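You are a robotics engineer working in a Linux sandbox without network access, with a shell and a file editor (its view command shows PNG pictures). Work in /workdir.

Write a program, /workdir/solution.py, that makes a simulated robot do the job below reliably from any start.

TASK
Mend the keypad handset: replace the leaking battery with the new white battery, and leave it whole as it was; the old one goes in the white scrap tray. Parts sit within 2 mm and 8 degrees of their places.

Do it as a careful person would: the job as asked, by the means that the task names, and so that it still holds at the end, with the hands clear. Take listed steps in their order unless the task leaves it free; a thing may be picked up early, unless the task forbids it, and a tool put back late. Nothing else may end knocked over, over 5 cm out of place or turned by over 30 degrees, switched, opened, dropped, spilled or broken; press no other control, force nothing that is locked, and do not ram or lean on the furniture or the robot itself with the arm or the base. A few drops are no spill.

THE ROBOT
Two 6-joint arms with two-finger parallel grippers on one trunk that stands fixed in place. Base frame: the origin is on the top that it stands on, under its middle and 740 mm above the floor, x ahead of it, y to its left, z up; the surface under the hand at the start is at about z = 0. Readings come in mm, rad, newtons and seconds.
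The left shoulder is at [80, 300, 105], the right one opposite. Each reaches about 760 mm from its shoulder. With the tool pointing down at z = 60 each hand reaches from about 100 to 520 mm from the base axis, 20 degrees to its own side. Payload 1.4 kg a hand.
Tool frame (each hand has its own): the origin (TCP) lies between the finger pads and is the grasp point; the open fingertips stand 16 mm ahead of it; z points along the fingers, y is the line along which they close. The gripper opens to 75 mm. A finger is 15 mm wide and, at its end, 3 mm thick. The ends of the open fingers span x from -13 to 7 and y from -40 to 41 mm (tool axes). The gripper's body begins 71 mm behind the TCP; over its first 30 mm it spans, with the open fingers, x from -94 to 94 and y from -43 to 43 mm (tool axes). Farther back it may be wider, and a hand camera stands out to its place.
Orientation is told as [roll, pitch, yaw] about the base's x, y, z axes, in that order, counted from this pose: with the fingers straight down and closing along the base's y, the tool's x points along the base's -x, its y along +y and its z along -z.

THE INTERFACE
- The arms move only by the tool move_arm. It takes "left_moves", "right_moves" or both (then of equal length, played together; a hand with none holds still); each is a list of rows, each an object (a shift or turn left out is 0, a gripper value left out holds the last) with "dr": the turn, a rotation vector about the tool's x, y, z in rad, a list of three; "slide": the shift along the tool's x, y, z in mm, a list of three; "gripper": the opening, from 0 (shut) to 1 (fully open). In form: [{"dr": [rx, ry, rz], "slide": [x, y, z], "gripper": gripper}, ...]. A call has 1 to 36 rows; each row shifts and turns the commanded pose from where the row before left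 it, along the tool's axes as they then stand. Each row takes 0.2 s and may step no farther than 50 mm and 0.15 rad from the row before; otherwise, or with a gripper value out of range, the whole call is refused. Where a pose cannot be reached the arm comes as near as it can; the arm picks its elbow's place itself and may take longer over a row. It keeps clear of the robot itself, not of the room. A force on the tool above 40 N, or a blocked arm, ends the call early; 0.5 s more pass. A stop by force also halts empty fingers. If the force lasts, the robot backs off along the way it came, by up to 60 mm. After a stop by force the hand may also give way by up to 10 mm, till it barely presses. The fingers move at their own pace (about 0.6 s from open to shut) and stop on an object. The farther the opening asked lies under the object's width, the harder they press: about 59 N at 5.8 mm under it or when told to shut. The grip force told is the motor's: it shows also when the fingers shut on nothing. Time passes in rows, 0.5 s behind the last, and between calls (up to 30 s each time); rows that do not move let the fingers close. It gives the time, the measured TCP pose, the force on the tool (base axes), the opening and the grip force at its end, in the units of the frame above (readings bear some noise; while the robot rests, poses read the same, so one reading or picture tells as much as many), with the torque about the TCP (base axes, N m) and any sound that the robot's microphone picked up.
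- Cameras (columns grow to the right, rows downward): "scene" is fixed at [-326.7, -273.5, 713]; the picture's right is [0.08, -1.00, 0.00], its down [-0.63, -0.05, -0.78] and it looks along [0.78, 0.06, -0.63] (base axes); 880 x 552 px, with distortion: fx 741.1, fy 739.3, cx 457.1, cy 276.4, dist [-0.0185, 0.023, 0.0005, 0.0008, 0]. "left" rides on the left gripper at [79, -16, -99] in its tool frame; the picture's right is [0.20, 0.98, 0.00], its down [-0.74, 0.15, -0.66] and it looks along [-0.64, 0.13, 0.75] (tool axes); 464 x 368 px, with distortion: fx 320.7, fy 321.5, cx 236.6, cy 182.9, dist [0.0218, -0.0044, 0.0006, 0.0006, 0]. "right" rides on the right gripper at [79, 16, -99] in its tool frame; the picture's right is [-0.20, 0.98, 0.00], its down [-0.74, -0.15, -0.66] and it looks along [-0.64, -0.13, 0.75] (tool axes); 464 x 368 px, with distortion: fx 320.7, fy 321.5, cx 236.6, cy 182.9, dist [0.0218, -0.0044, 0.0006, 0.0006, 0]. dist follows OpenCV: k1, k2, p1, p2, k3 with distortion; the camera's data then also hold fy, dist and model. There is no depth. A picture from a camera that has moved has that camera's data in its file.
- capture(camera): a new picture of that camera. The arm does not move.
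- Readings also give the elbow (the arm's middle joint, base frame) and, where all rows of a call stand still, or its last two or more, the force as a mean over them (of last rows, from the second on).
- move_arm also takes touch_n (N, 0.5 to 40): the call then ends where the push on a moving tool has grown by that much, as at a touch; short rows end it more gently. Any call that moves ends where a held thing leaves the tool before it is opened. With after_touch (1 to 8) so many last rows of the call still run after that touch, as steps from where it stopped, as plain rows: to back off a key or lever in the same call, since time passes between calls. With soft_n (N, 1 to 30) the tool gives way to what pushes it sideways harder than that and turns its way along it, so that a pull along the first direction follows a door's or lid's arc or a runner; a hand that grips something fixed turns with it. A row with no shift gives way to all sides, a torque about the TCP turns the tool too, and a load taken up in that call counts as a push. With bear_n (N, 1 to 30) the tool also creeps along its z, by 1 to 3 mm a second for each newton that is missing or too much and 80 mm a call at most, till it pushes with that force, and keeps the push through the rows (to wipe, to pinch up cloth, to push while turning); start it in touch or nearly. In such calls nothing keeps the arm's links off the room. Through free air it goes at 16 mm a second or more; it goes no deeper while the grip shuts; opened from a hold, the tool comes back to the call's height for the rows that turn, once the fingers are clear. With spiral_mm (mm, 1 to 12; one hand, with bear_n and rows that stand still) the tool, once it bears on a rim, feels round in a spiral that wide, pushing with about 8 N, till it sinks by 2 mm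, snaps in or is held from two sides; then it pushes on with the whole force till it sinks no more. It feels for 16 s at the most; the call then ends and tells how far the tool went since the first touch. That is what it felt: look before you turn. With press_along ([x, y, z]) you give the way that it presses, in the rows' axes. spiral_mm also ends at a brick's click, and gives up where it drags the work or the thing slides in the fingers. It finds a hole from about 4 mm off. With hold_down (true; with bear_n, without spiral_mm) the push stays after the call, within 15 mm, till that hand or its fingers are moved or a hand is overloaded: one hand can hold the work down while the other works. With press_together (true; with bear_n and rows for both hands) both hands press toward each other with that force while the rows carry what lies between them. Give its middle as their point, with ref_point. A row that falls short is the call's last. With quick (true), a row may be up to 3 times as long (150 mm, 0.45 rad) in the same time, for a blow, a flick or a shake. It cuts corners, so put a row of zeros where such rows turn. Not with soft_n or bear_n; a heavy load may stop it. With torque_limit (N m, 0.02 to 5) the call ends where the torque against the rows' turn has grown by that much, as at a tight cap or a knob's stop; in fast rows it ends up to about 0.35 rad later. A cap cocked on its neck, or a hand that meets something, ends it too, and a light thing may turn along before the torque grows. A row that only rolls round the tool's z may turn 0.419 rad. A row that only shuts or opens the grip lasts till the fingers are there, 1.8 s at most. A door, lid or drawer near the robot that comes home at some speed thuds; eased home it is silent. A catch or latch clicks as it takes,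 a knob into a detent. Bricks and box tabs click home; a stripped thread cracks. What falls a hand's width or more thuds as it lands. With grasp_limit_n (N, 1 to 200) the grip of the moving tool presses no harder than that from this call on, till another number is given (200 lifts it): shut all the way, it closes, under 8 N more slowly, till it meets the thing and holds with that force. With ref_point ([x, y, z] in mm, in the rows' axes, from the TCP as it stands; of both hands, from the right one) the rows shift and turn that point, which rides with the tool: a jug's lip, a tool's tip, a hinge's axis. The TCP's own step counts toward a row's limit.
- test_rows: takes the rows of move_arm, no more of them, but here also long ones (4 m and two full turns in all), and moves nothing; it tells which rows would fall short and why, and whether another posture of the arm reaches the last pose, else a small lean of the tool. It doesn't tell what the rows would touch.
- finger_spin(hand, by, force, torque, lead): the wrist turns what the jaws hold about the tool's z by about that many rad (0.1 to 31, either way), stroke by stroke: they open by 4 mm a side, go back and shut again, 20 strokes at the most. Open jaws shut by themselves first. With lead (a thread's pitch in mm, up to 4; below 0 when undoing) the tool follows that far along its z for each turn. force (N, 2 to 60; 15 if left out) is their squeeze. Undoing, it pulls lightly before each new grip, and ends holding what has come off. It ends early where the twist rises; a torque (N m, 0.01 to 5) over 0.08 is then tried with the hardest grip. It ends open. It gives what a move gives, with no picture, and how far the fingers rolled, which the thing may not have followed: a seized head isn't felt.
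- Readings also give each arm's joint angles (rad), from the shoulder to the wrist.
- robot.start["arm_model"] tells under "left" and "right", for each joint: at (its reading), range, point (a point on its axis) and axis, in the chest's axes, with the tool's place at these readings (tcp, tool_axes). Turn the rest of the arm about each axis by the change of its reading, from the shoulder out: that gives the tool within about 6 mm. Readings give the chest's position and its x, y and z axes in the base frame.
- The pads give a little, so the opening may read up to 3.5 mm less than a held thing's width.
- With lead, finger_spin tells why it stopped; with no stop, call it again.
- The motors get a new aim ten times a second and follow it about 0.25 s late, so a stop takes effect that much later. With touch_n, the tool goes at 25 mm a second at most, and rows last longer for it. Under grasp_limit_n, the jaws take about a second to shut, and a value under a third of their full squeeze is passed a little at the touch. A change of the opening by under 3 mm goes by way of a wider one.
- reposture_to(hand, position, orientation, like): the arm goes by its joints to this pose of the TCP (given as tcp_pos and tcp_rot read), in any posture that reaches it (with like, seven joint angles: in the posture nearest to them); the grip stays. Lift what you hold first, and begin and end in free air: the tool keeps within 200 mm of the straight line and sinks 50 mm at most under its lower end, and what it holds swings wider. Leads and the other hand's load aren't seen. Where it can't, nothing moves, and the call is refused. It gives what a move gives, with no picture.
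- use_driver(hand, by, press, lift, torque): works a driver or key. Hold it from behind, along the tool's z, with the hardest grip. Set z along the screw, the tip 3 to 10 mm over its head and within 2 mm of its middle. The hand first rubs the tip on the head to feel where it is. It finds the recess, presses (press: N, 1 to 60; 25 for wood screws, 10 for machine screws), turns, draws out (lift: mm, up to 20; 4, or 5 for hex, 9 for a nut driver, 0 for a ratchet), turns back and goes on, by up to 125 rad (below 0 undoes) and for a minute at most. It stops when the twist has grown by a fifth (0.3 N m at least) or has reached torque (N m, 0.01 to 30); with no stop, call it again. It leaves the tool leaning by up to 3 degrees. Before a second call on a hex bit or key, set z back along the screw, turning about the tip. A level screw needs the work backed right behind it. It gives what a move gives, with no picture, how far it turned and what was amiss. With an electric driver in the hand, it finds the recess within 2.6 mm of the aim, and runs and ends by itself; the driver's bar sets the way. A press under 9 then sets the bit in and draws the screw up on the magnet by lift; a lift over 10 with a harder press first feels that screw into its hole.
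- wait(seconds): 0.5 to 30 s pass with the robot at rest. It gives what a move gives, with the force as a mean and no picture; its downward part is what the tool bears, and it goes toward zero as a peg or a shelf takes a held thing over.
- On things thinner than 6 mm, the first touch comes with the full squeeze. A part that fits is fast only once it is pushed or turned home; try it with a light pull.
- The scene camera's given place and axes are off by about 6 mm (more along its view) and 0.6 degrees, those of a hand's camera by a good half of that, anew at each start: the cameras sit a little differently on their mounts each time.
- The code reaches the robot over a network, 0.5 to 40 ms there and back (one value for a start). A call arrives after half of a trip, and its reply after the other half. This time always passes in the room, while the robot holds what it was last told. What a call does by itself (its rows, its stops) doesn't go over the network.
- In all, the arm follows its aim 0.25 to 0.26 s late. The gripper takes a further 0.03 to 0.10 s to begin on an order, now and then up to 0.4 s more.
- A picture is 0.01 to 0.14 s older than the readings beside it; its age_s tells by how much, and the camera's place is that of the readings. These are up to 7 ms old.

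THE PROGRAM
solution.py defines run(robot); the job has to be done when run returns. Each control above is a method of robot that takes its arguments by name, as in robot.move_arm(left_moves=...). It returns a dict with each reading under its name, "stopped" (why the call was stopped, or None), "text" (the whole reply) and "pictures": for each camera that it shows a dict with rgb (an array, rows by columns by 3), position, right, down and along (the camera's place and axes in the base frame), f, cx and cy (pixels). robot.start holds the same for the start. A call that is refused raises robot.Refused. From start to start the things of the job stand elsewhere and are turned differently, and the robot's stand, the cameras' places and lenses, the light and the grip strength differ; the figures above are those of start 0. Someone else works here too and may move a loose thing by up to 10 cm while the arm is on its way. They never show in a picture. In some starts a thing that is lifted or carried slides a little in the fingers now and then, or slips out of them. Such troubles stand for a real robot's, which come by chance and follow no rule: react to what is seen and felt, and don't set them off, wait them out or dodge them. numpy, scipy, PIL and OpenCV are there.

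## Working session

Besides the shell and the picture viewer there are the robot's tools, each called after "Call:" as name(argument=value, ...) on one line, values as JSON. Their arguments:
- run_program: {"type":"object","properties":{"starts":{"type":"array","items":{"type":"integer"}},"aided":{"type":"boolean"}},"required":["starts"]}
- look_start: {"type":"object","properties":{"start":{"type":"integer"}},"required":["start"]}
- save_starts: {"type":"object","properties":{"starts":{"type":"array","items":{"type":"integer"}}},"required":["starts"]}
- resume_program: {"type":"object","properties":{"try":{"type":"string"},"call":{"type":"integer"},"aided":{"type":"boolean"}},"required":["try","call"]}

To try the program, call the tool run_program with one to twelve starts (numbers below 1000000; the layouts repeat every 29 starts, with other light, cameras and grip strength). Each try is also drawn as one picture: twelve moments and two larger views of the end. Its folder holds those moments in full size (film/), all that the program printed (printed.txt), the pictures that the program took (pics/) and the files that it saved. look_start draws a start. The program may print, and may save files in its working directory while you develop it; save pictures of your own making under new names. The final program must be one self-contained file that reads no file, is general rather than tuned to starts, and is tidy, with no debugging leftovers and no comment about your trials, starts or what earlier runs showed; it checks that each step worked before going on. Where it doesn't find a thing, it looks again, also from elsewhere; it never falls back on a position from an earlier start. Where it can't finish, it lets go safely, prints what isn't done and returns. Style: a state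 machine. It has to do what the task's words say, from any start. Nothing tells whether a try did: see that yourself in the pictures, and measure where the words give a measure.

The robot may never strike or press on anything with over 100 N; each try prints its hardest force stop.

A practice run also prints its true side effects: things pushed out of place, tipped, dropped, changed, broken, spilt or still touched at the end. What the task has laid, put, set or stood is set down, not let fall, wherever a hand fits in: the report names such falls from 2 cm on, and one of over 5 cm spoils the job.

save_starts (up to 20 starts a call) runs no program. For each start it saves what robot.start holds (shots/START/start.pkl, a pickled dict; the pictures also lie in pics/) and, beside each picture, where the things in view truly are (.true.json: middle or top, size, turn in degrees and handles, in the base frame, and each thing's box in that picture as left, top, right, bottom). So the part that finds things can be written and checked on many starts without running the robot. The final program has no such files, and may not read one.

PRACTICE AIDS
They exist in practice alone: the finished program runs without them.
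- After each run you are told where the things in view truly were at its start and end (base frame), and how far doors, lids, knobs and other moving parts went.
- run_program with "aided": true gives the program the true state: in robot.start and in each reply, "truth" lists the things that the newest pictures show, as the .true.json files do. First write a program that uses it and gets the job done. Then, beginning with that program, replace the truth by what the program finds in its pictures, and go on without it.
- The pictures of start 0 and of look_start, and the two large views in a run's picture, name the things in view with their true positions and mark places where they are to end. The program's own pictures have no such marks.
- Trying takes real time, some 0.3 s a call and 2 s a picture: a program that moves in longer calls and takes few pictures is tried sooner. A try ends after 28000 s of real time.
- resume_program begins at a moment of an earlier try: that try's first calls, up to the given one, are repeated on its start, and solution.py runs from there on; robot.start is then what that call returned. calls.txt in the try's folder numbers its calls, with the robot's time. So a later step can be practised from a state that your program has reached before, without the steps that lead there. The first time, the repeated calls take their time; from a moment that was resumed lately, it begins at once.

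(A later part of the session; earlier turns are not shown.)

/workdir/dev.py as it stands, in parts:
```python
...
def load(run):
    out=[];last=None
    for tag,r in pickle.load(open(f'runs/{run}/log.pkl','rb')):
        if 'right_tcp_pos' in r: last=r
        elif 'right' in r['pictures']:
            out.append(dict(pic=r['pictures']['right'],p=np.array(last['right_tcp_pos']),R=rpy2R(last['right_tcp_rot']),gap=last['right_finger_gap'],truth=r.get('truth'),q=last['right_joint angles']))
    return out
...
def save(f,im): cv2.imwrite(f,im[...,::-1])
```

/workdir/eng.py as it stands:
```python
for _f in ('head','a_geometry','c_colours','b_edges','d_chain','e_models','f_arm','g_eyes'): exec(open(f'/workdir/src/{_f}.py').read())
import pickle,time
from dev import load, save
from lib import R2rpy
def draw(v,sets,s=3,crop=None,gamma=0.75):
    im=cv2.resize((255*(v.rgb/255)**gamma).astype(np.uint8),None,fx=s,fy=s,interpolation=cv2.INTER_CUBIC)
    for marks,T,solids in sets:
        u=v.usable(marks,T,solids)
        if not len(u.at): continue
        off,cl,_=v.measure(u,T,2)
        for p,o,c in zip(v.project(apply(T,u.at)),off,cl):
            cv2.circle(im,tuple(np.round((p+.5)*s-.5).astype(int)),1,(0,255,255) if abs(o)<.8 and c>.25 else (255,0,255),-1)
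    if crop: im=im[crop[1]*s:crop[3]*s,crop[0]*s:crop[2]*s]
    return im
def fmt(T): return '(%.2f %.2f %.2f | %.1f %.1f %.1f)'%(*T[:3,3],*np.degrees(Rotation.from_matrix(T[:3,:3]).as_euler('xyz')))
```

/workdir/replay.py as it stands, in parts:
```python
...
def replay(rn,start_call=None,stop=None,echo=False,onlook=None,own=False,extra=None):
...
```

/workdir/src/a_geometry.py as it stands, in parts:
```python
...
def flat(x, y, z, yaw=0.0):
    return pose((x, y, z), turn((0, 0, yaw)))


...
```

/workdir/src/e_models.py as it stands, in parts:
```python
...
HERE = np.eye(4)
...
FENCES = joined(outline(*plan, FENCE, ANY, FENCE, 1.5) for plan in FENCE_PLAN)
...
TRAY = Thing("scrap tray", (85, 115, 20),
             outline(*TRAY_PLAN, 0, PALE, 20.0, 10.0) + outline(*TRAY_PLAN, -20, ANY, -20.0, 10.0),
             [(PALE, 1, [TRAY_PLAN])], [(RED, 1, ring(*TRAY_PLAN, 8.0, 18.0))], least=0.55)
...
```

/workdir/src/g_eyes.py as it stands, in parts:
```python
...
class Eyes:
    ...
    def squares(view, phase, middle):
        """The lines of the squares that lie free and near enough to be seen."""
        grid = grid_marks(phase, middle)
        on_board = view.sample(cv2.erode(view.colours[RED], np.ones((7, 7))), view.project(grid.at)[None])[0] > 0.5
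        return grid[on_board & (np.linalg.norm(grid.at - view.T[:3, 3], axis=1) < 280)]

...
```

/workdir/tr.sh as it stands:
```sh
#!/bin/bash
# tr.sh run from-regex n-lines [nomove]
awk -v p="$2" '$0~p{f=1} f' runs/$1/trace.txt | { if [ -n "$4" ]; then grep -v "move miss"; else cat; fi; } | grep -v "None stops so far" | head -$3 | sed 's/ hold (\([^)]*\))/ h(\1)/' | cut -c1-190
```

```bash
cd /workdir; grep -E "####|hold|grip \(0|sight" runs/022_start5/trace.txt | cut -c1-150
```

```text
####  20 7.0
    sight yellow lid True (-141.38 10.21 10.75 | 0.0 0.0 0.0) 1.00/100 1.00/100
    sight yellow lid True (-141.33 10.23 10.73 | 0.0 0.0 0.1) 1.00/116 1.00/116
    sight yellow lid True (-141.37 10.22 10.73 | 0.0 0.0 0.1) 0.99/116 0.99/116
    grip (0, 20)  (-142.50 9.80 2.65 | -0.2 0.4 0.1) F [-0.9 -0.1  1. ] gap 41.5
  look#10 hand (-140.26 10.74 26.14 | -0.3 0.4 0.1) d0.4 hold (1.04 -0.04 8.47 | 1.1 -0.2 0.0) 1.00/80 err (-153.75 11.20 20.85 | 0.8 0.2 -0.1)
  look#12 hand (-138.71 10.84 21.97 | -1.0 0.0 0.1) d0.2 hold (1.06 -0.04 8.47 | 1.0 -0.3 0.1) 1.00/80 err (2.31 1.10 19.69 | 0.0 -0.3 0.1)
  look#14 hand (-139.25 10.65 21.32 | -1.1 0.1 0.1) d0.9 hold (1.07 -0.04 8.47 | 1.0 -0.4 0.1) 1.00/80 err (1.81 0.92 19.03 | -0.1 -0.3 0.2)
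  look#16 hand (-139.27 8.69 7.30 | -1.0 0.2 -0.4) d0.8 hold (1.06 -0.05 8.47 | 1.0 -0.3 0.0) 1.00/80 err (1.77 -1.06 5.01 | -0.0 -0.2 -0.4)
  look#18 hand (-139.64 8.78 1.97 | -0.9 0.3 -0.3) d0.5 hold (1.09 -0.04 8.48 | 1.0 -0.3 0.1) 0.99/80 err (1.46 -0.98 -0.31 | 0.0 0.0 -0.3)
    sight yellow lid True (-138.71 8.91 10.75 | 0.0 -0.0 -0.2) 1.00/100 1.00/100
####  200 4.5
    sight yellow lid True (-138.68 8.92 10.75 | 0.0 0.0 -0.2) 1.00/100 1.00/100
    sight yellow lid True (-138.63 8.94 10.73 | 0.0 0.0 -0.2) 1.00/116 1.00/116
    sight yellow lid True (-138.65 8.92 10.73 | 0.0 0.0 -0.2) 1.00/116 1.00/116
    grip (0, 200)  (-138.43 8.36 4.99 | -0.1 0.1 -0.4) F [0.6 1.3 1.6] gap 41.0
  look#32 hand (-136.94 9.48 26.87 | -0.1 0.1 -0.4) d0.8 hold (-0.18 -0.02 5.77 | -1.0 -0.1 0.2) 0.96/82 err (2.84 -0.37 21.88 | -1.1 -0.1 -0.2)
  look#34 hand (-139.46 10.00 25.42 | 1.0 0.0 0.1) d1.2 hold (-0.19 -0.02 5.76 | -1.1 -0.1 0.2) 1.00/82 err (0.31 0.04 20.43 | -0.1 -0.1 0.2)
  look#36 hand (-140.55 9.01 24.61 | 0.9 0.2 0.1) d1.7 hold (-0.20 -0.02 5.76 | -1.2 -0.0 0.1) 1.00/82 err (-0.76 -0.95 19.62 | -0.3 0.2 0.2)
  look#38 hand (-138.88 10.28 9.38 | 1.1 -0.0 -0.1) d2.0 hold (-0.19 -0.03 5.77 | -1.0 -0.1 0.2) 1.00/82 err (0.89 0.29 4.39 | 0.1 -0.2 0.1)
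  look#40 hand (-139.42 9.59 4.58 | 1.0 0.1 -0.3) d0.3 hold (-0.20 -0.03 5.77 | -0.9 -0.1 0.2) 1.00/82 err (0.36 -0.38 -0.40 | 0.0 0.0 -0.1)
    sight yellow lid True (-139.81 9.54 10.75 | 0.0 0.0 -0.1) 1.00/100 1.00/100
####  20 4.5
    sight yellow lid True (-139.81 9.55 10.75 | 0.0 0.0 -0.0) 1.00/100 1.00/100
    sight yellow lid True (-139.79 9.53 10.73 | 0.0 0.0 -0.1) 1.00/116 1.00/116
    sight yellow lid True (-139.79 9.54 10.73 | 0.0 0.0 -0.1) 1.00/116 1.00/116
    grip (0, 20)  (-140.45 8.98 4.54 | -0.2 0.4 -0.1) F [-1.2 -1.   1.7] gap 41.5
  look#54 hand (-139.75 9.46 28.47 | -0.1 0.2 -0.1) d0.5 hold (0.75 -0.01 6.11 | -2.6 -0.3 -0.0) 1.00/81 err (0.98 -0.38 23.83 | -2.7 -0.1 -0.2)
  look#56 hand (-139.37 10.85 25.02 | 2.4 -0.2 -0.1) d0.8 hold (0.77 0.01 6.10 | -2.8 -0.5 -0.0) 1.00/81 err (1.34 0.75 20.36 | -0.4 -0.7 -0.2)
  look#58 hand (-139.64 10.45 24.81 | 2.4 -0.2 -0.1) d0.5 hold (0.77 -0.00 6.10 | -2.7 -0.5 -0.0) 1.00/81 err (1.08 0.35 20.16 | -0.4 -0.6 -0.2)
  look#60 hand (-140.38 8.24 10.19 | 2.8 0.2 -0.0) d1.0 hold (0.77 -0.02 6.11 | -2.5 -0.5 0.0) 1.00/81 err (0.38 -1.92 5.53 | 0.3 -0.4 -0.1)
  look#62 hand (-141.22 7.68 4.03 | 2.6 0.5 -0.1) d0.9 hold (0.76 -0.02 6.11 | -2.5 -0.7 0.0) 1.00/81 err (-0.44 -2.45 -0.63 | 0.0 -0.2 -0.1)
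    sight yellow lid True (-140.78 7.51 10.75 | 0.0 0.0 -0.0) 1.00/100 1.00/100
####  10 5.5
    sight yellow lid True (-140.77 7.50 10.75 | 0.0 0.0 -0.0) 1.00/100 1.00/100
    sight yellow lid True (-140.75 7.51 10.73 | 0.0 0.0 -0.0) 1.00/116 1.00/116
    sight yellow lid True (-140.76 7.48 10.73 | 0.0 0.0 -0.0) 1.00/116 1.00/116
    sight yellow lid True (-140.75 7.51 10.73 | 0.0 0.0 0.0) 1.00/116 1.00/116
    grip (0, 10)  (-138.20 8.99 7.18 | 0.2 -0.4 -0.2) F [ 1.6  1.9 -0.2] gap 41.6
  look#78 hand (-138.20 9.63 30.68 | 0.1 -0.4 -0.0) d0.4 hold (-1.67 -0.02 3.59 | -2.3 0.0 0.2) 1.00/86 err (0.07 -0.25 23.51 | -2.2 -0.4 0.1)
  look#80 hand (-137.98 9.43 27.97 | 2.2 -0.1 -0.1) d0.9 hold (-1.66 -0.02 3.59 | -2.5 -0.0 0.2) 0.99/86 err (0.31 -0.57 20.80 | -0.3 -0.2 0.0)
  look#82 hand (-138.29 9.13 27.77 | 2.2 -0.1 -0.1) d0.5 hold (-1.67 -0.02 3.59 | -2.5 -0.0 0.2) 0.99/86 err (-0.01 -0.87 20.60 | -0.3 -0.1 -0.0)
  look#84 hand (-136.96 10.74 12.91 | 2.8 -0.5 -0.1) d0.9 hold (-1.67 -0.03 3.59 | -2.3 -0.1 0.2) 1.00/86 err (1.30 0.69 5.73 | 0.5 -0.5 -0.0)
  look#86 hand (-138.65 9.64 6.40 | 2.2 0.3 -0.2) d0.8 hold (-1.68 -0.04 3.60 | -2.2 -0.4 0.2) 1.00/86 err (-0.35 -0.38 -0.75 | 0.0 -0.1 -0.1)
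    sight yellow lid True (-140.83 9.61 10.74 | 0.0 0.0 0.1) 1.00/100 1.00/100
####  35 5.5
    sight yellow lid True (-140.84 9.60 10.75 | 0.0 0.0 0.1) 1.00/100 1.00/100
    sight yellow lid True (-140.80 9.59 10.73 | 0.0 0.0 0.1) 1.00/116 1.00/116
    sight yellow lid True (-140.82 9.60 10.73 | 0.0 0.0 0.1) 1.00/116 1.00/116
    sight yellow lid True (-140.82 9.59 10.73 | 0.0 0.0 0.1) 1.00/116 1.00/116
    grip (0, 35)  (-139.48 9.87 7.72 | 0.4 -0.4 -0.2) F [ 0.7  1.5 -0.9] gap 40.8
  look#102 hand (-139.44 9.44 31.01 | 0.3 -0.4 -0.3) d0.4 hold (-0.92 -0.13 2.80 | 1.5 -0.0 0.1) 1.00/85 err (-0.42 -0.55 23.06 | 1.8 -0.5 -0.2)
  look#104 hand (-139.28 9.99 28.39 | -1.3 0.0 -0.2) d0.8 hold (-0.92 -0.14 2.80 | 1.5 -0.0 0.2) 1.00/85 err (-0.24 0.07 20.44 | 0.2 0.0 -0.1)
  look#106 hand (-138.80 10.53 28.79 | -1.3 -0.1 -0.2) d0.8 hold (-0.91 -0.14 2.80 | 1.5 -0.0 0.1) 1.00/85 err (0.25 0.61 20.84 | 0.2 -0.1 -0.1)
  look#108 hand (-141.38 9.33 12.66 | -1.6 0.2 -0.1) d1.6 hold (-0.92 -0.14 2.81 | 1.5 -0.0 0.1) 1.00/85 err (-2.32 -0.58 4.72 | -0.1 0.2 0.0)
  look#110 hand (-140.22 10.19 7.29 | -1.5 0.2 -0.1) d1.4 hold (-0.93 -0.15 2.81 | 1.5 -0.1 0.1) 1.00/85 err (-1.17 0.28 -0.65 | -0.0 0.0 0.0)
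    sight yellow lid True (-141.56 10.28 10.75 | 0.0 0.0 0.2) 1.00/100 1.00/100
```

```bash
cd /workdir; ./tr.sh 022_start5 '####  10' 24; ./tr.sh 022_start5 '####  35' 20
```

```text
####  10 5.5
== find [yellow lid set aside] call 182 t=211.2
    move miss [ 0.01 -0.19 -0.47] [-0.02  0.22  0.11] F [-2.7 -0.7 -0.4] gap 75.1
  look#68 hand (-141.81 7.46 41.34 | -0.0 0.2 0.3) d1.1
    sight yellow lid True (-140.77 7.50 10.75 | 0.0 0.0 -0.0) 1.00/100 1.00/100
== grasp [yellow lid set aside] call 184 t=213.0
    move miss [-1.17  0.38 -1.82] [ 0.01  0.1  -0.2 ] F [-1.6 -1.1  1. ] gap 62.9
  look#70 hand (-141.65 7.72 13.12 | -0.0 0.1 -0.3) d0.4
    sight yellow lid True (-140.75 7.51 10.73 | 0.0 0.0 -0.0) 1.00/116 1.00/116
    move miss [-0.68 -1.41 -2.04] [-0.15  0.24  0.14] F [-1.4 -1.8  0.2] gap 56.9
  look#72 hand (-140.74 6.54 2.91 | -0.1 0.2 0.0) d0.8
    sight yellow lid True (-140.76 7.48 10.73 | 0.0 0.0 -0.0) 1.00/116 1.00/116
    move miss [ 0.18  0.42 -0.02] [-0.05  0.21 -0.23] F [ 1.2  0.9 -1.6] gap 55.3
  look#74 hand (-140.07 7.20 4.94 | -0.1 0.2 -0.4) d0.9
    sight yellow lid True (-140.75 7.51 10.73 | 0.0 0.0 0.0) 1.00/116 1.00/116
    grip (0, 10)  (-138.20 8.99 7.18 | 0.2 -0.4 -0.2) F [ 1.6  1.9 -0.2] gap 41.6
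  look#76 hand (-138.49 9.41 7.31 | 0.1 -0.4 -0.0) d0.5
== lift [yellow lid set aside] call 192 t=220.9
    move miss [ 0.25 -0.22  0.38] [-0.08  0.06  0.06] F [-1.  -1.  -2.2] gap 41.6
  look#78 hand (-138.20 9.63 30.68 | 0.1 -0.4 -0.0) d0.4 h(-1.67 -0.02 3.59 | -2.3 0.0 0.2) 1.00/86 err (0.07 -0.25 23.51 | -2.2 -0.4 0.1)
== carry [yellow lid set aside] call 194 t=222.5
    move miss [0.57 0.14 0.11] [ 0.14 -0.13 -0.05] F [2.3 1.4 0.6] gap 41.6
  look#80 hand (-137.98 9.43 27.97 | 2.2 -0.1 -0.1) d0.9 h(-1.66 -0.02 3.59 | -2.5 -0.0 0.2) 0.99/86 err (0.31 -0.57 20.80 | -0.3 -0.2 0.0)
  look#82 hand (-138.29 9.13 27.77 | 2.2 -0.1 -0.1) d0.5 h(-1.67 -0.02 3.59 | -2.5 -0.0 0.2) 0.99/86 err (-0.01 -0.87 20.60 | -0.3 -0.1 -0.0)
####  35 5.5
== find [yellow lid set aside] call 206 t=239.3
    move miss [-0.75 -0.81 -1.11] [-0.06 -0.01 -0.09] F [2.1 1.6 0.6] gap 75.1
  look#92 hand (-142.07 9.03 40.89 | -0.1 0.2 -0.0) d0.5
    sight yellow lid True (-140.84 9.60 10.75 | 0.0 0.0 0.1) 1.00/100 1.00/100
== grasp [yellow lid set aside] call 208 t=241.0
    move miss [-0.56  0.13  0.42] [-0.03  0.16 -0.07] F [0.2 0.2 1.1] gap 62.9
  look#94 hand (-141.52 9.47 15.45 | -0.1 0.2 0.0) d0.4
    sight yellow lid True (-140.80 9.59 10.73 | 0.0 0.0 0.1) 1.00/116 1.00/116
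    move miss [-1.33 -0.96 -1.18] [-0.11  0.34 -0.03] F [1.7 0.5 0.5] gap 55.7
  look#96 hand (-141.99 9.09 3.51 | -0.2 0.3 0.3) d0.7
    sight yellow lid True (-140.82 9.60 10.73 | 0.0 0.0 0.1) 1.00/116 1.00/116
    move miss [-1.25 -2.13 -0.18] [-0.3   0.44 -0.26] F [-0.7  0.1 -2.7] gap 55.7
  look#98 hand (-141.77 7.71 4.83 | -0.2 0.3 -0.1) d0.3
    sight yellow lid True (-140.82 9.59 10.73 | 0.0 0.0 0.1) 1.00/116 1.00/116
    grip (0, 35)  (-139.48 9.87 7.72 | 0.4 -0.4 -0.2) F [ 0.7  1.5 -0.9] gap 40.8
  look#100 hand (-139.41 9.49 8.01 | 0.2 -0.3 -0.3) d0.5
== lift [yellow lid set aside] call 216 t=248.0
    move miss [-0.03 -0.38  0.18] [ 0.04 -0.06  0.09] F [-0.5  0.6 -0.9] gap 40.8
  look#102 hand (-139.44 9.44 31.01 | 0.3 -0.4 -0.3) d0.4 h(-0.92 -0.13 2.80 | 1.5 -0.0 0.1) 1.00/85 err (-0.42 -0.55 23.06 | 1.8 -0.5 -0.2)
```

```bash
cd /workdir; ./tr.sh 021_start7 'carry .leaking' 18;  ./tr.sh 021_start5 'carry .leaking' 18; grep -n "" runs/021_start7/calls.txt | sed -n '74,80p' | cut -c1-200
```

```text
== carry [leaking battery put in the scrap tray] call 75 t=90.9
    move miss [-1.72  1.04 -2.52] [ 1.78 -4.88  0.25] F [-11.4  -3.2  -3.6] gap 33.1
  look#77 hand (137.49 -2.97 13.85 | 1.3 0.5 0.3) d15.4? h(-0.52 0.09 5.31 | -0.5 0.1 -0.2) 0.88/66 err (-12.76 -2.90 9.16 | 0.7 0.6 0.2)
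    sight scrap tray True (152.16 0.15 18.03 | 1.1 1.1 0.4) 0.94/154
== set_down [leaking battery put in the scrap tray] call 77 t=93.6
    move miss [ 6.53  3.59 -2.05] [ 0.74 -2.68  0.14] F [4.3 2.3 0.6] gap 33.1
  look#79 hand (163.54 1.86 12.43 | 1.9 -4.7 -0.2) d6.5? h(0.13 0.22 5.35 | 0.1 -4.1 0.2) 0.85/66 err (11.08 1.78 7.77 | 2.0 -8.7 -0.0)
    move miss [ 2.95  0.47 -0.01] [ 2.03 -6.09 -0.22] F [8.9 2.9 6. ] gap 33.1
  look#81 hand (155.10 0.46 5.27 | 1.4 -2.3 -0.3) d2.5? h(-0.45 0.09 5.32 | -0.3 0.0 -0.1) 0.91/66 err (2.28 0.28 0.57 | 1.1 -2.3 -0.3)
    grip (46,)  (154.07 2.14 5.08 | 1.6 -2.0 -0.3) F [5.6 0.8 2.7] gap 46.0
== check [leaking battery put in the scrap tray] call 82 t=98.8
    move miss [ 0.67  0.3  -6.69] [ 0.8  -2.31  0.02] F [ 0.1 -0.9  0.2] gap 46.0
    move miss [4.68 1.24 6.54] [ 2.29 -6.99  0.21] F [-1.9 -2.3 -2.2] gap 75.1
  look#85 hand (159.15 2.60 46.68 | 2.5 -6.9 -0.4) d1.9?
    sight leaking battery True (154.10 0.44 9.99 | 0.2 -0.3 -0.4) 0.91/100
== find [new battery fitted] call 85 t=101.1
    move miss [0.41 0.48 1.18] [ 0.09 -0.06 -0.  ] F [ 1.5  0.2 -0.8] gap 75.1
  look#87 hand (-140.73 -78.01 43.10 | 0.5 0.1 -0.0) d1.3
== carry [leaking battery put in the scrap tray] call 82 t=97.7
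    move miss [-0.09  1.1   1.07] [ 3.07 -9.65  0.09] F [-5.9 -1.4 -1.3] gap 33.2
  look#84 hand (145.54 2.61 32.28 | 2.6 -9.4 0.6) d4.8? h(-0.18 -0.01 4.84 | 0.0 0.8 -0.4) 0.82/67 err (-5.33 2.39 27.02 | 2.6 -8.6 0.6)
    sight scrap tray True (151.95 -0.08 19.46 | -0.0 -0.1 0.0) 0.98/161 0.87/161
== set_down [leaking battery put in the scrap tray] call 84 t=100.3
    move miss [0.41 0.59 5.1 ] [ 2.05 -7.15 -0.18] F [ 0.2  0.2 -0.4] gap 33.2
  look#86 hand (151.82 0.94 15.03 | 2.5 -7.7 -0.2) d0.7? h(-0.41 0.03 4.85 | 0.1 0.1 -0.4) 0.93/67 err (-1.19 0.84 9.78 | 2.6 -7.5 -0.2)
    move miss [-0.24  0.56  4.05] [ 1.97 -7.    0.17] F [4.7 1.5 1.7] gap 33.2
  look#88 hand (151.35 0.67 7.94 | 2.2 -6.8 -0.2) d0.2? h(-0.34 0.02 4.86 | 0.1 0.8 -0.3) 0.93/67 err (-1.52 0.57 2.72 | 2.4 -6.0 -0.1)
    grip (46,)  (150.79 0.41 5.55 | 2.2 -6.6 -0.2) F [1.4 1.1 0.8] gap 46.4
== check [leaking battery put in the scrap tray] call 89 t=105.6
    move miss [ 0.65  0.47 -4.62] [ 0.79 -2.56 -0.01] F [7.9 3.  1.4] gap 46.4
    move miss [ 0.25 -0.19 -3.63] [  3.26 -10.88  -0.05] F [-1.7  0.3 -1.3] gap 75.0
  look#92 hand (150.47 -0.42 40.27 | 3.7 -10.5 -0.7) d1.5?
    sight leaking battery True (151.08 0.52 11.29 | 0.6 -6.3 -0.7) 0.79/100
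== find [new battery fitted] call 92 t=107.9
    move miss [ 3.08 -0.25  1.18] [ 0.34 -0.79  0.05] F [2.4 0.6 2.2] gap 75.0
  look#94 hand (-135.84 -80.49 42.75 | 0.4 -1.0 0.2) d1.4?
74:74 90.9 s move_arm
75:75 90.9 s capture
76:76 93.6 s move_arm
77:77 93.7 s capture
78:78 95.8 s move_arm
79:79 95.8 s capture
80:80 97.4 s move_arm
```

```bash
cd /workdir; cat > t16.py <<'E'
import numpy as np
from replay import replay
G=replay('021_start7',75,80,echo=True); globals().update(G)
j=job
ims=[]
for n in (77,79):
    v=views[n]
    grid=j.eyes.squares(v,j.eyes.phase,v.T[:2,3]+(80,0))
    ims.append(draw(v,[(grid,HERE,j.eyes.solids),(TRAY.marks,flat(150,0,20),[]),(FENCES,HERE,j.eyes.solids)],s=2))
save('v/a.png',np.hstack(ims))
E
python t16.py | cut -c1-200
```

```text
== carry [leaking battery put in the scrap tray] call 75 t=None
    move miss [-1.72  1.04 -2.52] [ 1.78 -4.88  0.25] F [-11.4  -3.2  -3.6] gap 33.1
  look#2 hand (137.49 -2.97 13.85 | 1.3 0.5 0.3) d15.4? hold (-0.52 0.09 5.31 | -0.5 0.1 -0.2) 0.88/66 err (-12.76 -2.90 9.16 | 0.7 0.6 0.2)
    sight scrap tray True (152.16 0.15 18.03 | 1.1 1.1 0.4) 0.94/154
== set_down [leaking battery put in the scrap tray] call 77 t=93.6
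    move miss [ 6.53  3.59 -2.05] [ 0.74 -2.68  0.14] F [4.3 2.3 0.6] gap 33.1
  look#4 hand (163.54 1.86 12.43 | 1.9 -4.7 -0.2) d6.5? hold (0.13 0.22 5.35 | 0.1 -4.1 0.2) 0.85/66 err (11.08 1.78 7.77 | 2.0 -8.7 -0.0)
    move miss [ 2.95  0.47 -0.01] [ 2.03 -6.09 -0.22] F [8.9 2.9 6. ] gap 33.1
calls 5 pics 2 real 2 t 97.4 states 2 finds 0
```

View /workdir/v/a.png

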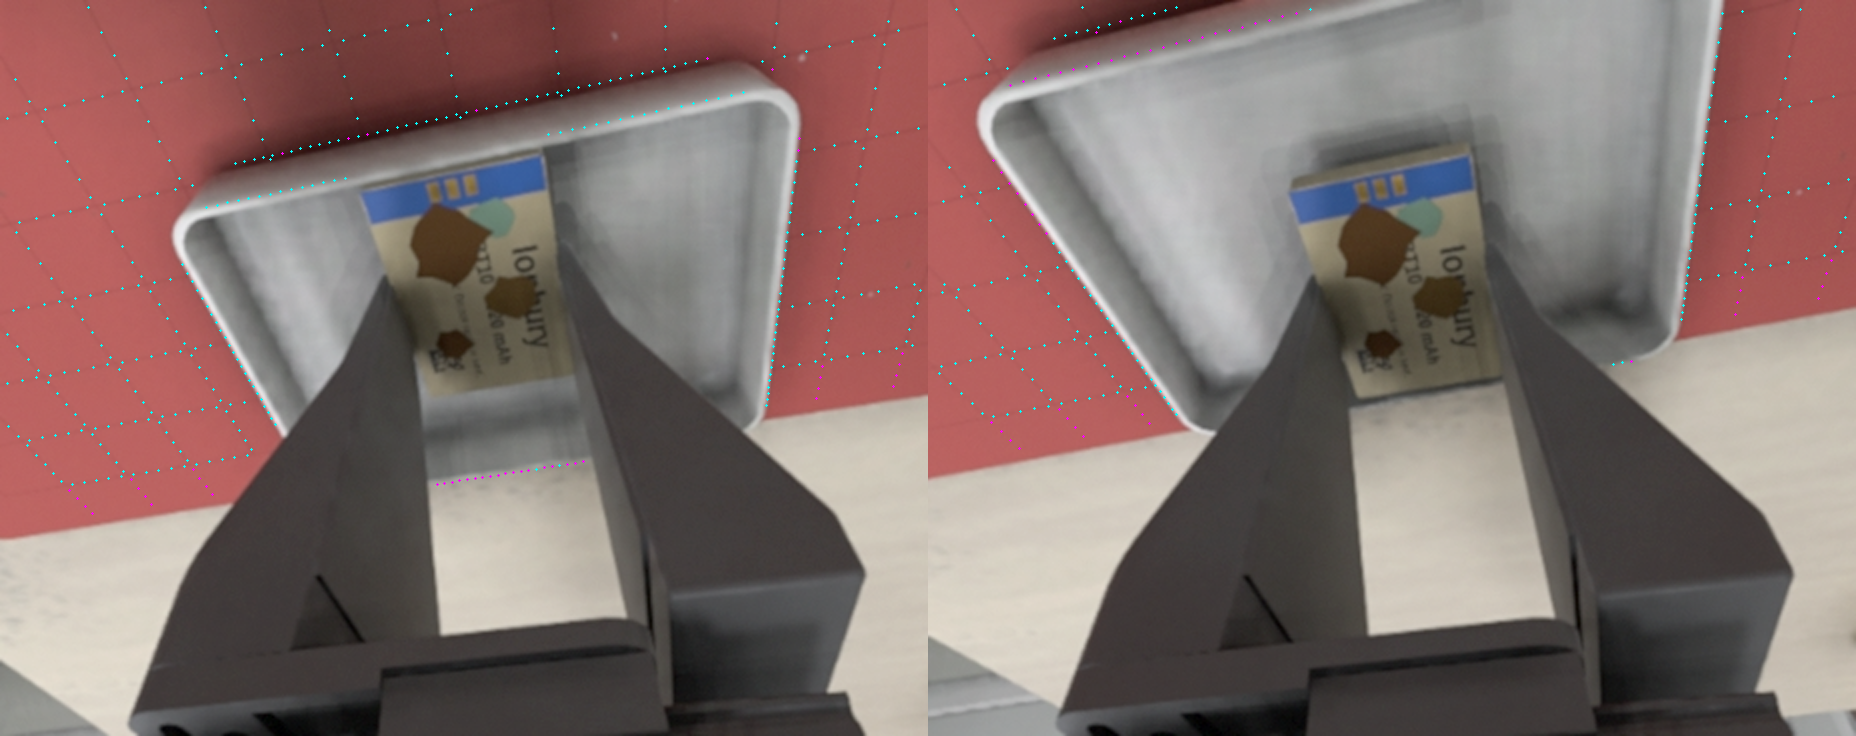

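```bash
cd /workdir; python - <<'E'
import pickle,numpy as np
np.set_printoptions(precision=3,suppress=True,linewidth=200)
for rn,ns in (('021_start7',(12,13,74,75,76,77,78,79,80,81)),('021_start5',(82,83,84,85))):
  log=pickle.load(open(f'runs/{rn}/log.pkl','rb'))
  for n in ns:
    name,k,r=log[n]
    if name=='capture':
        p=r['pictures']['right']; print(n,'cap',np.array(p['position']),np.array(p['along']),p.get('age_s'), list(r.keys()) if n==13 else '')
    else: print(n,len(k['right_moves']),r['t'],r['right_tcp_pos'],r['right_tcp_rot'],r['right_joint angles'],r['right_wrist_force'],r['right_torque'])
E
```

```text
12 8 34.7 [475.5, -156.6, 96.2] [0.044, -0.126, 0.033] [0.304, 0.754, 0.0, 0.887, 1.367, 1.562, 0.267] [-8.4, -1.2, -2.7] [-0.02, -0.08, -0.03]
13 cap [ 384.5 -147.9  185.7] [ 0.735 -0.075 -0.674] 0.038 ['stopped', 'text', 'taken', 'pictures']
74 2 90.9 [373.2, -153.2, 52.1] [0.035, -0.054, 0.032] [0.387, 0.408, 0.0, 1.616, 1.054, 1.557, 0.354] [1.1, -0.9, -2.6] [0.06, -0.03, 0.0]
75 cap [ 288.7 -143.4  147.5] [ 0.685 -0.085 -0.723] 0.026 
76 7 93.6 [508.5, -157.2, 49.8] [0.059, -0.101, 0.036] [0.274, 0.96, 0.0, 0.705, 1.363, 1.536, 0.237] [-11.4, -3.2, -3.6] [0.01, -0.05, -0.02]
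77 cap [ 420.1 -150.2  141.7] [ 0.718 -0.062 -0.693] 0.051 
78 1 95.8 [529.4, -150.8, 43.2] [0.058, -0.159, 0.031] [0.281, 1.03, 0.0, 0.599, 1.346, 1.553, 0.246] [4.3, 2.3, 0.6] [0.08, -0.03, 0.01]
79 cap [ 435.6 -143.4  129.8] [ 0.756 -0.067 -0.651] 0.044 
80 2 97.4 [520.8, -152.9, 33.6] [0.056, -0.114, 0.026] [0.278, 1.033, 0.0, 0.63, 1.354, 1.545, 0.25] [8.9, 2.9, 6.0] [-0.13, 0.17, -0.01]
81 cap [ 431.1 -144.6  124.2] [ 0.725 -0.072 -0.684] 0.04 
82 cap [ 300.7 -136.5  155.8] [ 0.608 -0.212 -0.765] 0.023 
83 7 100.3 [506.0, -160.2, 56.4] [0.0, -0.126, -0.054] [0.288, 0.922, 0.0, 0.747, 1.354, 1.613, 0.34] [-5.9, -1.4, -1.3] [-0.04, 0.09, -0.04]
84 cap [ 415.6 -138.7  145.1] [ 0.725 -0.174 -0.667] 0.048 
85 2 102.4 [512.7, -161.5, 40.0] [-0.005, -0.096, -0.07] [0.279, 1.014, 0.0, 0.642, 1.396, 1.607, 0.347] [0.2, 0.2, -0.4] [-0.01, 0.04, -0.01]
```

```bash
cd /workdir; for r in 021_start5 021_start7; do grep -B1 -E " d([3-9]|[0-9][0-9])\.[0-9]" runs/$r/trace.txt | grep -v "^--" | cut -c1-100; done; grep -A3 "set_down .leaking\|carry .leaking" runs/019_start*/trace.txt | cut -c1-170
```

```text
    move miss [-1.27  0.04 -0.49] [-0.26 -0.04 -0.04] F [-4.8 -1.2 -1.8] gap 74.8
  look#7 hand (-7.14 -102.61 68.72 | -0.5 -1.4 -0.4) d5.0
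    move miss [-0.5   0.31 -0.03] [ 0.33 -0.    0.15] F [-4.8 -3.6 -2.5] gap 74.8
  look#11 hand (-7.02 58.97 68.83 | 0.9 -0.4 -0.7) d3.9
    move miss [ 1.1   0.27 -1.27] [0.01 0.02 0.18] F [6.3 2.3 1.5] gap 74.8
  look#15 hand (18.12 -1.75 39.03 | 0.4 -0.2 -0.5) d3.7
    move miss [-0.09  1.1   1.07] [ 3.07 -9.65  0.09] F [-5.9 -1.4 -1.3] gap 33.2
  look#84 hand (145.54 2.61 32.28 | 2.6 -9.4 0.6) d4.8? hold (-0.18 -0.01 4.84 | 0.0 0.8 -0.4) 0.82/
    move miss [-1.29 -0.07 -0.33] [-0.1  -0.22 -0.17] F [-5.1  0.4 -2.5] gap 75.0
  look#7 hand (-12.44 -91.24 71.60 | 0.9 0.2 0.1) d9.1
    move miss [-0.45 -0.43  0.78] [ 0.28 -0.3  -0.16] F [3.6 1.1 1.2] gap 75.0
  look#9 hand (-147.86 -39.65 70.28 | -0.4 -0.8 -0.1) d5.0
    move miss [-1.5   0.16  0.69] [ 0.17 -0.17 -0.01] F [-3.9 -3.2 -1.7] gap 75.0
  look#11 hand (-9.33 62.96 72.64 | 0.1 -0.4 0.3) d4.1
    move miss [-1.72  1.04 -2.52] [ 1.78 -4.88  0.25] F [-11.4  -3.2  -3.6] gap 33.1
  look#77 hand (137.49 -2.97 13.85 | 1.3 0.5 0.3) d15.4? hold (-0.52 0.09 5.31 | -0.5 0.1 -0.2) 0.88
    move miss [ 6.53  3.59 -2.05] [ 0.74 -2.68  0.14] F [4.3 2.3 0.6] gap 33.1
  look#79 hand (163.54 1.86 12.43 | 1.9 -4.7 -0.2) d6.5? hold (0.13 0.22 5.35 | 0.1 -4.1 0.2) 0.85/6
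runs/019_start10/trace.txt:== carry [leaking battery put in the scrap tray] call 83 t=102.2
runs/019_start10/trace.txt-    move miss [-0.51  1.8  -0.69] [ 0.05  0.36 -0.17] F [2.9 0.5 0. ] gap 33.1
runs/019_start10/trace.txt-  look#85 hand (-11.36 -121.42 28.16 | -0.1 0.1 -0.1) hold (0.27 0.11 5.29 | -0.5 0.0 -0.3) 0.82/65 err (0.84 -1.12 23.45 | -0.6 0.1 -0.2)
runs/019_start10/trace.txt:== set_down [leaking battery put in the scrap tray] call 85 t=104.8
runs/019_start10/trace.txt-    move miss [-0.84 -0.64  0.15] [-0.09 -0.28  0.23] F [1.  1.  1.9] gap 33.1
runs/019_start10/trace.txt-  look#87 hand (-12.79 -121.68 10.20 | 0.2 -0.5 0.2) hold (0.45 0.04 5.02 | -0.8 0.2 -0.4) 0.86/65 err (-0.46 -1.48 5.22 | -0.6 -0.3 0.2)
runs/019_start10/trace.txt-    move miss [-1.02 -1.75  0.23] [-0.29  0.05 -0.18] F [-0.2 -0.2  3.7] gap 33.1
--
runs/019_start2/trace.txt:== carry [leaking battery put in the scrap tray] call 83 t=97.2
runs/019_start2/trace.txt-    move miss [3.57 2.36 0.85] [ 1.6  -4.79  0.23] F [ 0.7 -0.5 -0.2] gap 33.1
runs/019_start2/trace.txt-  look#85 hand (151.40 2.81 27.44 | 2.1 -5.2 0.4) hold (1.47 -0.24 3.83 | -0.3 -0.8 -0.3) 0.83/65 err (2.54 2.54 21.37 | 1.9 -5.9 0.3)
runs/019_start2/trace.txt:== set_down [leaking battery put in the scrap tray] call 85 t=99.8
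runs/019_start2/trace.txt-    move miss [-1.5   0.3  -2.43] [ 1.12 -3.85  0.1 ] F [5.1 2.4 0.3] gap 33.1
runs/019_start2/trace.txt-  look#87 hand (146.76 0.70 8.41 | 1.3 -2.8 0.4) hold (0.97 0.04 4.32 | -0.6 -1.2 -0.5) 0.92/65 err (-2.47 0.74 2.77 | 0.7 -4.0 -0.0)
runs/019_start2/trace.txt-    move miss [-0.48  1.01  3.3 ] [ 1.12 -3.18  0.  ] F [-5.1 -1.1 -0.3] gap 33.1
--
runs/019_start5/trace.txt:== carry [leaking battery put in the scrap tray] call 90 t=101.7
runs/019_start5/trace.txt-    move miss [-1.73 -1.35 -1.72] [ 2.79 -9.12 -0.2 ] F [-7.8 -1.4 -1.2] gap 32.9
runs/019_start5/trace.txt-  look#92 hand (148.06 -2.90 27.72 | 2.4 -8.8 -0.3) hold (-0.79 0.00 5.38 | -0.2 0.3 -0.2) 0.82/66 err (-3.47 -3.01 22.91 | 2.2 -8.5 -0.4)
runs/019_start5/trace.txt:== set_down [leaking battery put in the scrap tray] call 92 t=104.5
runs/019_start5/trace.txt-    move miss [ 0.05 -0.55 -0.86] [ 1.88 -6.58 -0.1 ] F [-1.3  0.6  0.2] gap 32.9
runs/019_start5/trace.txt-  look#94 hand (150.67 -1.41 8.07 | 2.6 -6.8 -0.5) hold (-1.09 0.03 5.57 | 0.1 -0.3 -0.1) 0.92/66 err (-0.99 -1.51 3.46 | 2.7 -7.1 -0.5)
runs/019_start5/trace.txt-    move miss [-0.87  0.32  4.74] [ 2.08 -7.36  0.2 ] F [-8.8 -2.7  0.4] gap 32.9
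```

```bash
cd /workdir; python - <<'E'
import pickle,numpy as np,cv2
from dev import save
log=pickle.load(open('runs/021_start5/log.pkl','rb'))
ims=[]
for n in (116,134):
    while log[n][0]!='capture': n-=1
    im=log[n][2]['pictures']['right']['rgb']; ims.append(cv2.resize((255*(im[20:250,100:370]/255)**.75).astype(np.uint8),None,fx=3.2,fy=3.2,interpolation=cv2.INTER_CUBIC))
save('v/a.png',np.hstack(ims))
print(log[0][2]['arm_model']['right']['range'])
E
```

```text
[[-2.58309, 3.01942], [-1.53589, 2.05949], [0.0, 0.0], [0.03491, 3.05433], [-1.53589, 1.53589], [0.03491, 3.10669], [-2.05949, 2.05949]]
```

View /workdir/v/a.png

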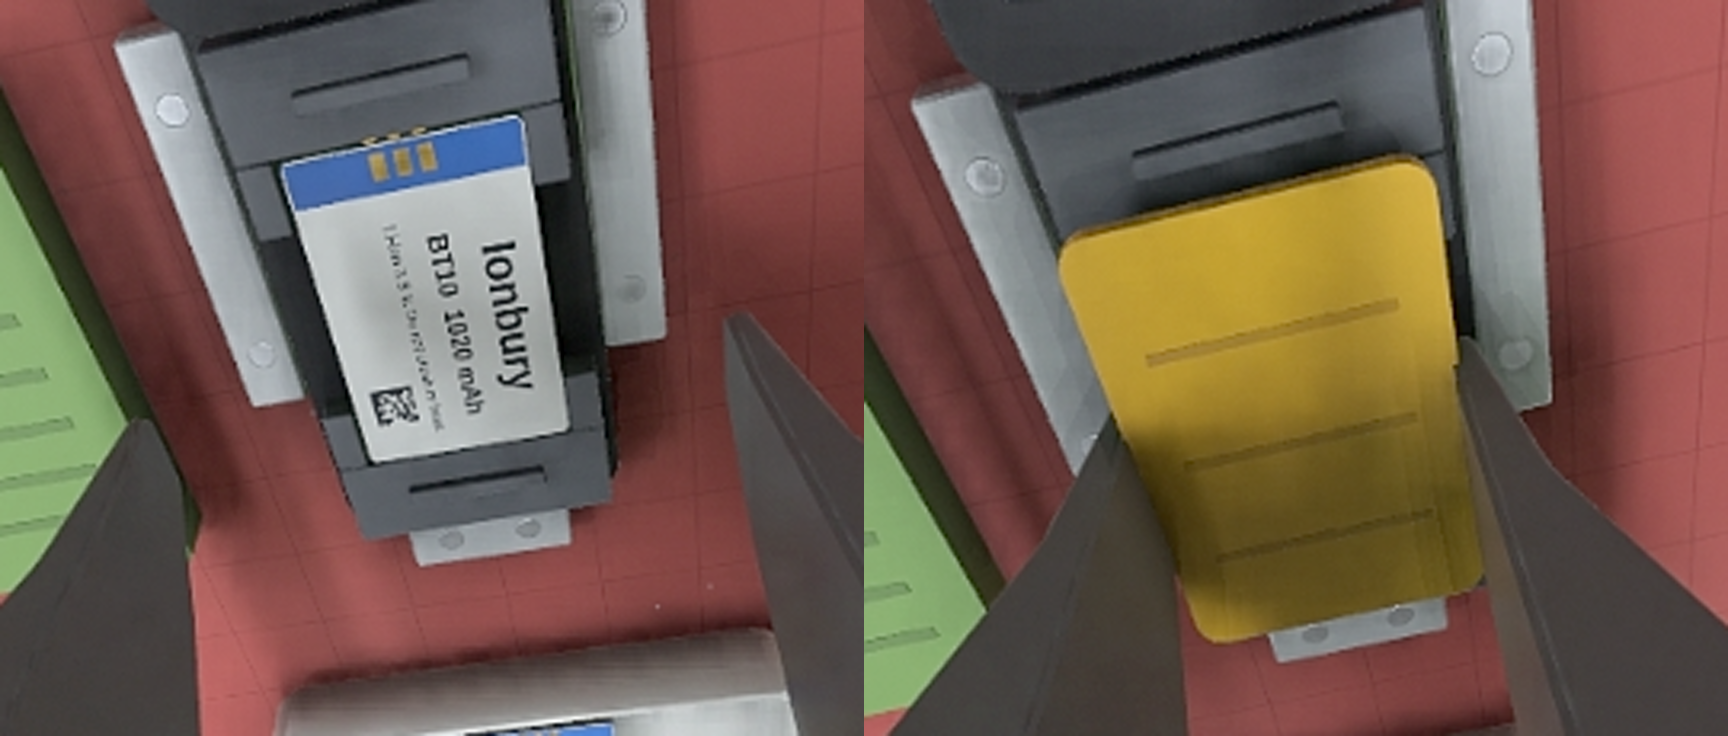

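```bash
cd /workdir; for r in runs/0{16,19,21}_*; do echo $r $(grep -m1 -E "sight green.*True" $r/trace.txt | cut -d'(' -f2 | cut -d')' -f1) / $(grep -m1 -E "sight yellow.*True" $r/trace.txt | cut -d'(' -f2| cut -d')' -f1) / $(grep -m1 -E "sight leaking.*True" $r/trace.txt | cut -d'(' -f2| cut -d')' -f1) / $(grep -m1 -o -E "hs\([^)]*\)" $r/trace.txt); done
```

```text
runs/016_start2 14.48 -0.08 19.59 | 0.0 0.0 -0.0 / 14.02 -0.02 17.68 | -0.0 -0.0 0.4 / /
runs/019_start10 14.47 -0.05 19.59 | 0.0 0.0 0.0 / 13.68 0.24 17.66 | -0.0 -0.0 0.4 / 13.77 -0.04 13.77 | -0.0 0.0 1.0 /
runs/019_start2 14.48 -0.03 19.61 | -0.0 0.0 -0.1 / 13.80 0.09 17.68 | -0.0 -0.0 0.5 / 13.97 -0.08 13.78 | -0.0 -0.0 0.5 /
runs/019_start5 14.52 -0.06 19.60 | 0.0 0.0 0.0 / 13.87 0.12 17.66 | -0.0 -0.0 0.7 / 14.01 0.25 13.75 | -0.0 0.0 0.8 /
runs/019_start7 14.52 19.99 19.48 | -0.0 0.0 -0.1 / / /
runs/021_start5 14.51 -0.05 19.64 | 0.0 0.0 0.0 / 13.83 0.10 17.66 | -0.0 -0.0 0.5 / 13.99 0.33 13.75 | -0.0 0.0 1.0 / hs(0.2 0.1 0.2)
runs/021_start7 14.43 0.01 19.63 | 0.0 0.0 -0.0 / 13.65 -0.05 17.66 | -0.0 -0.0 0.3 / 13.97 -0.44 13.76 | -0.0 -0.0 0.1 / hs(0.1 -0.0 0.1)
```

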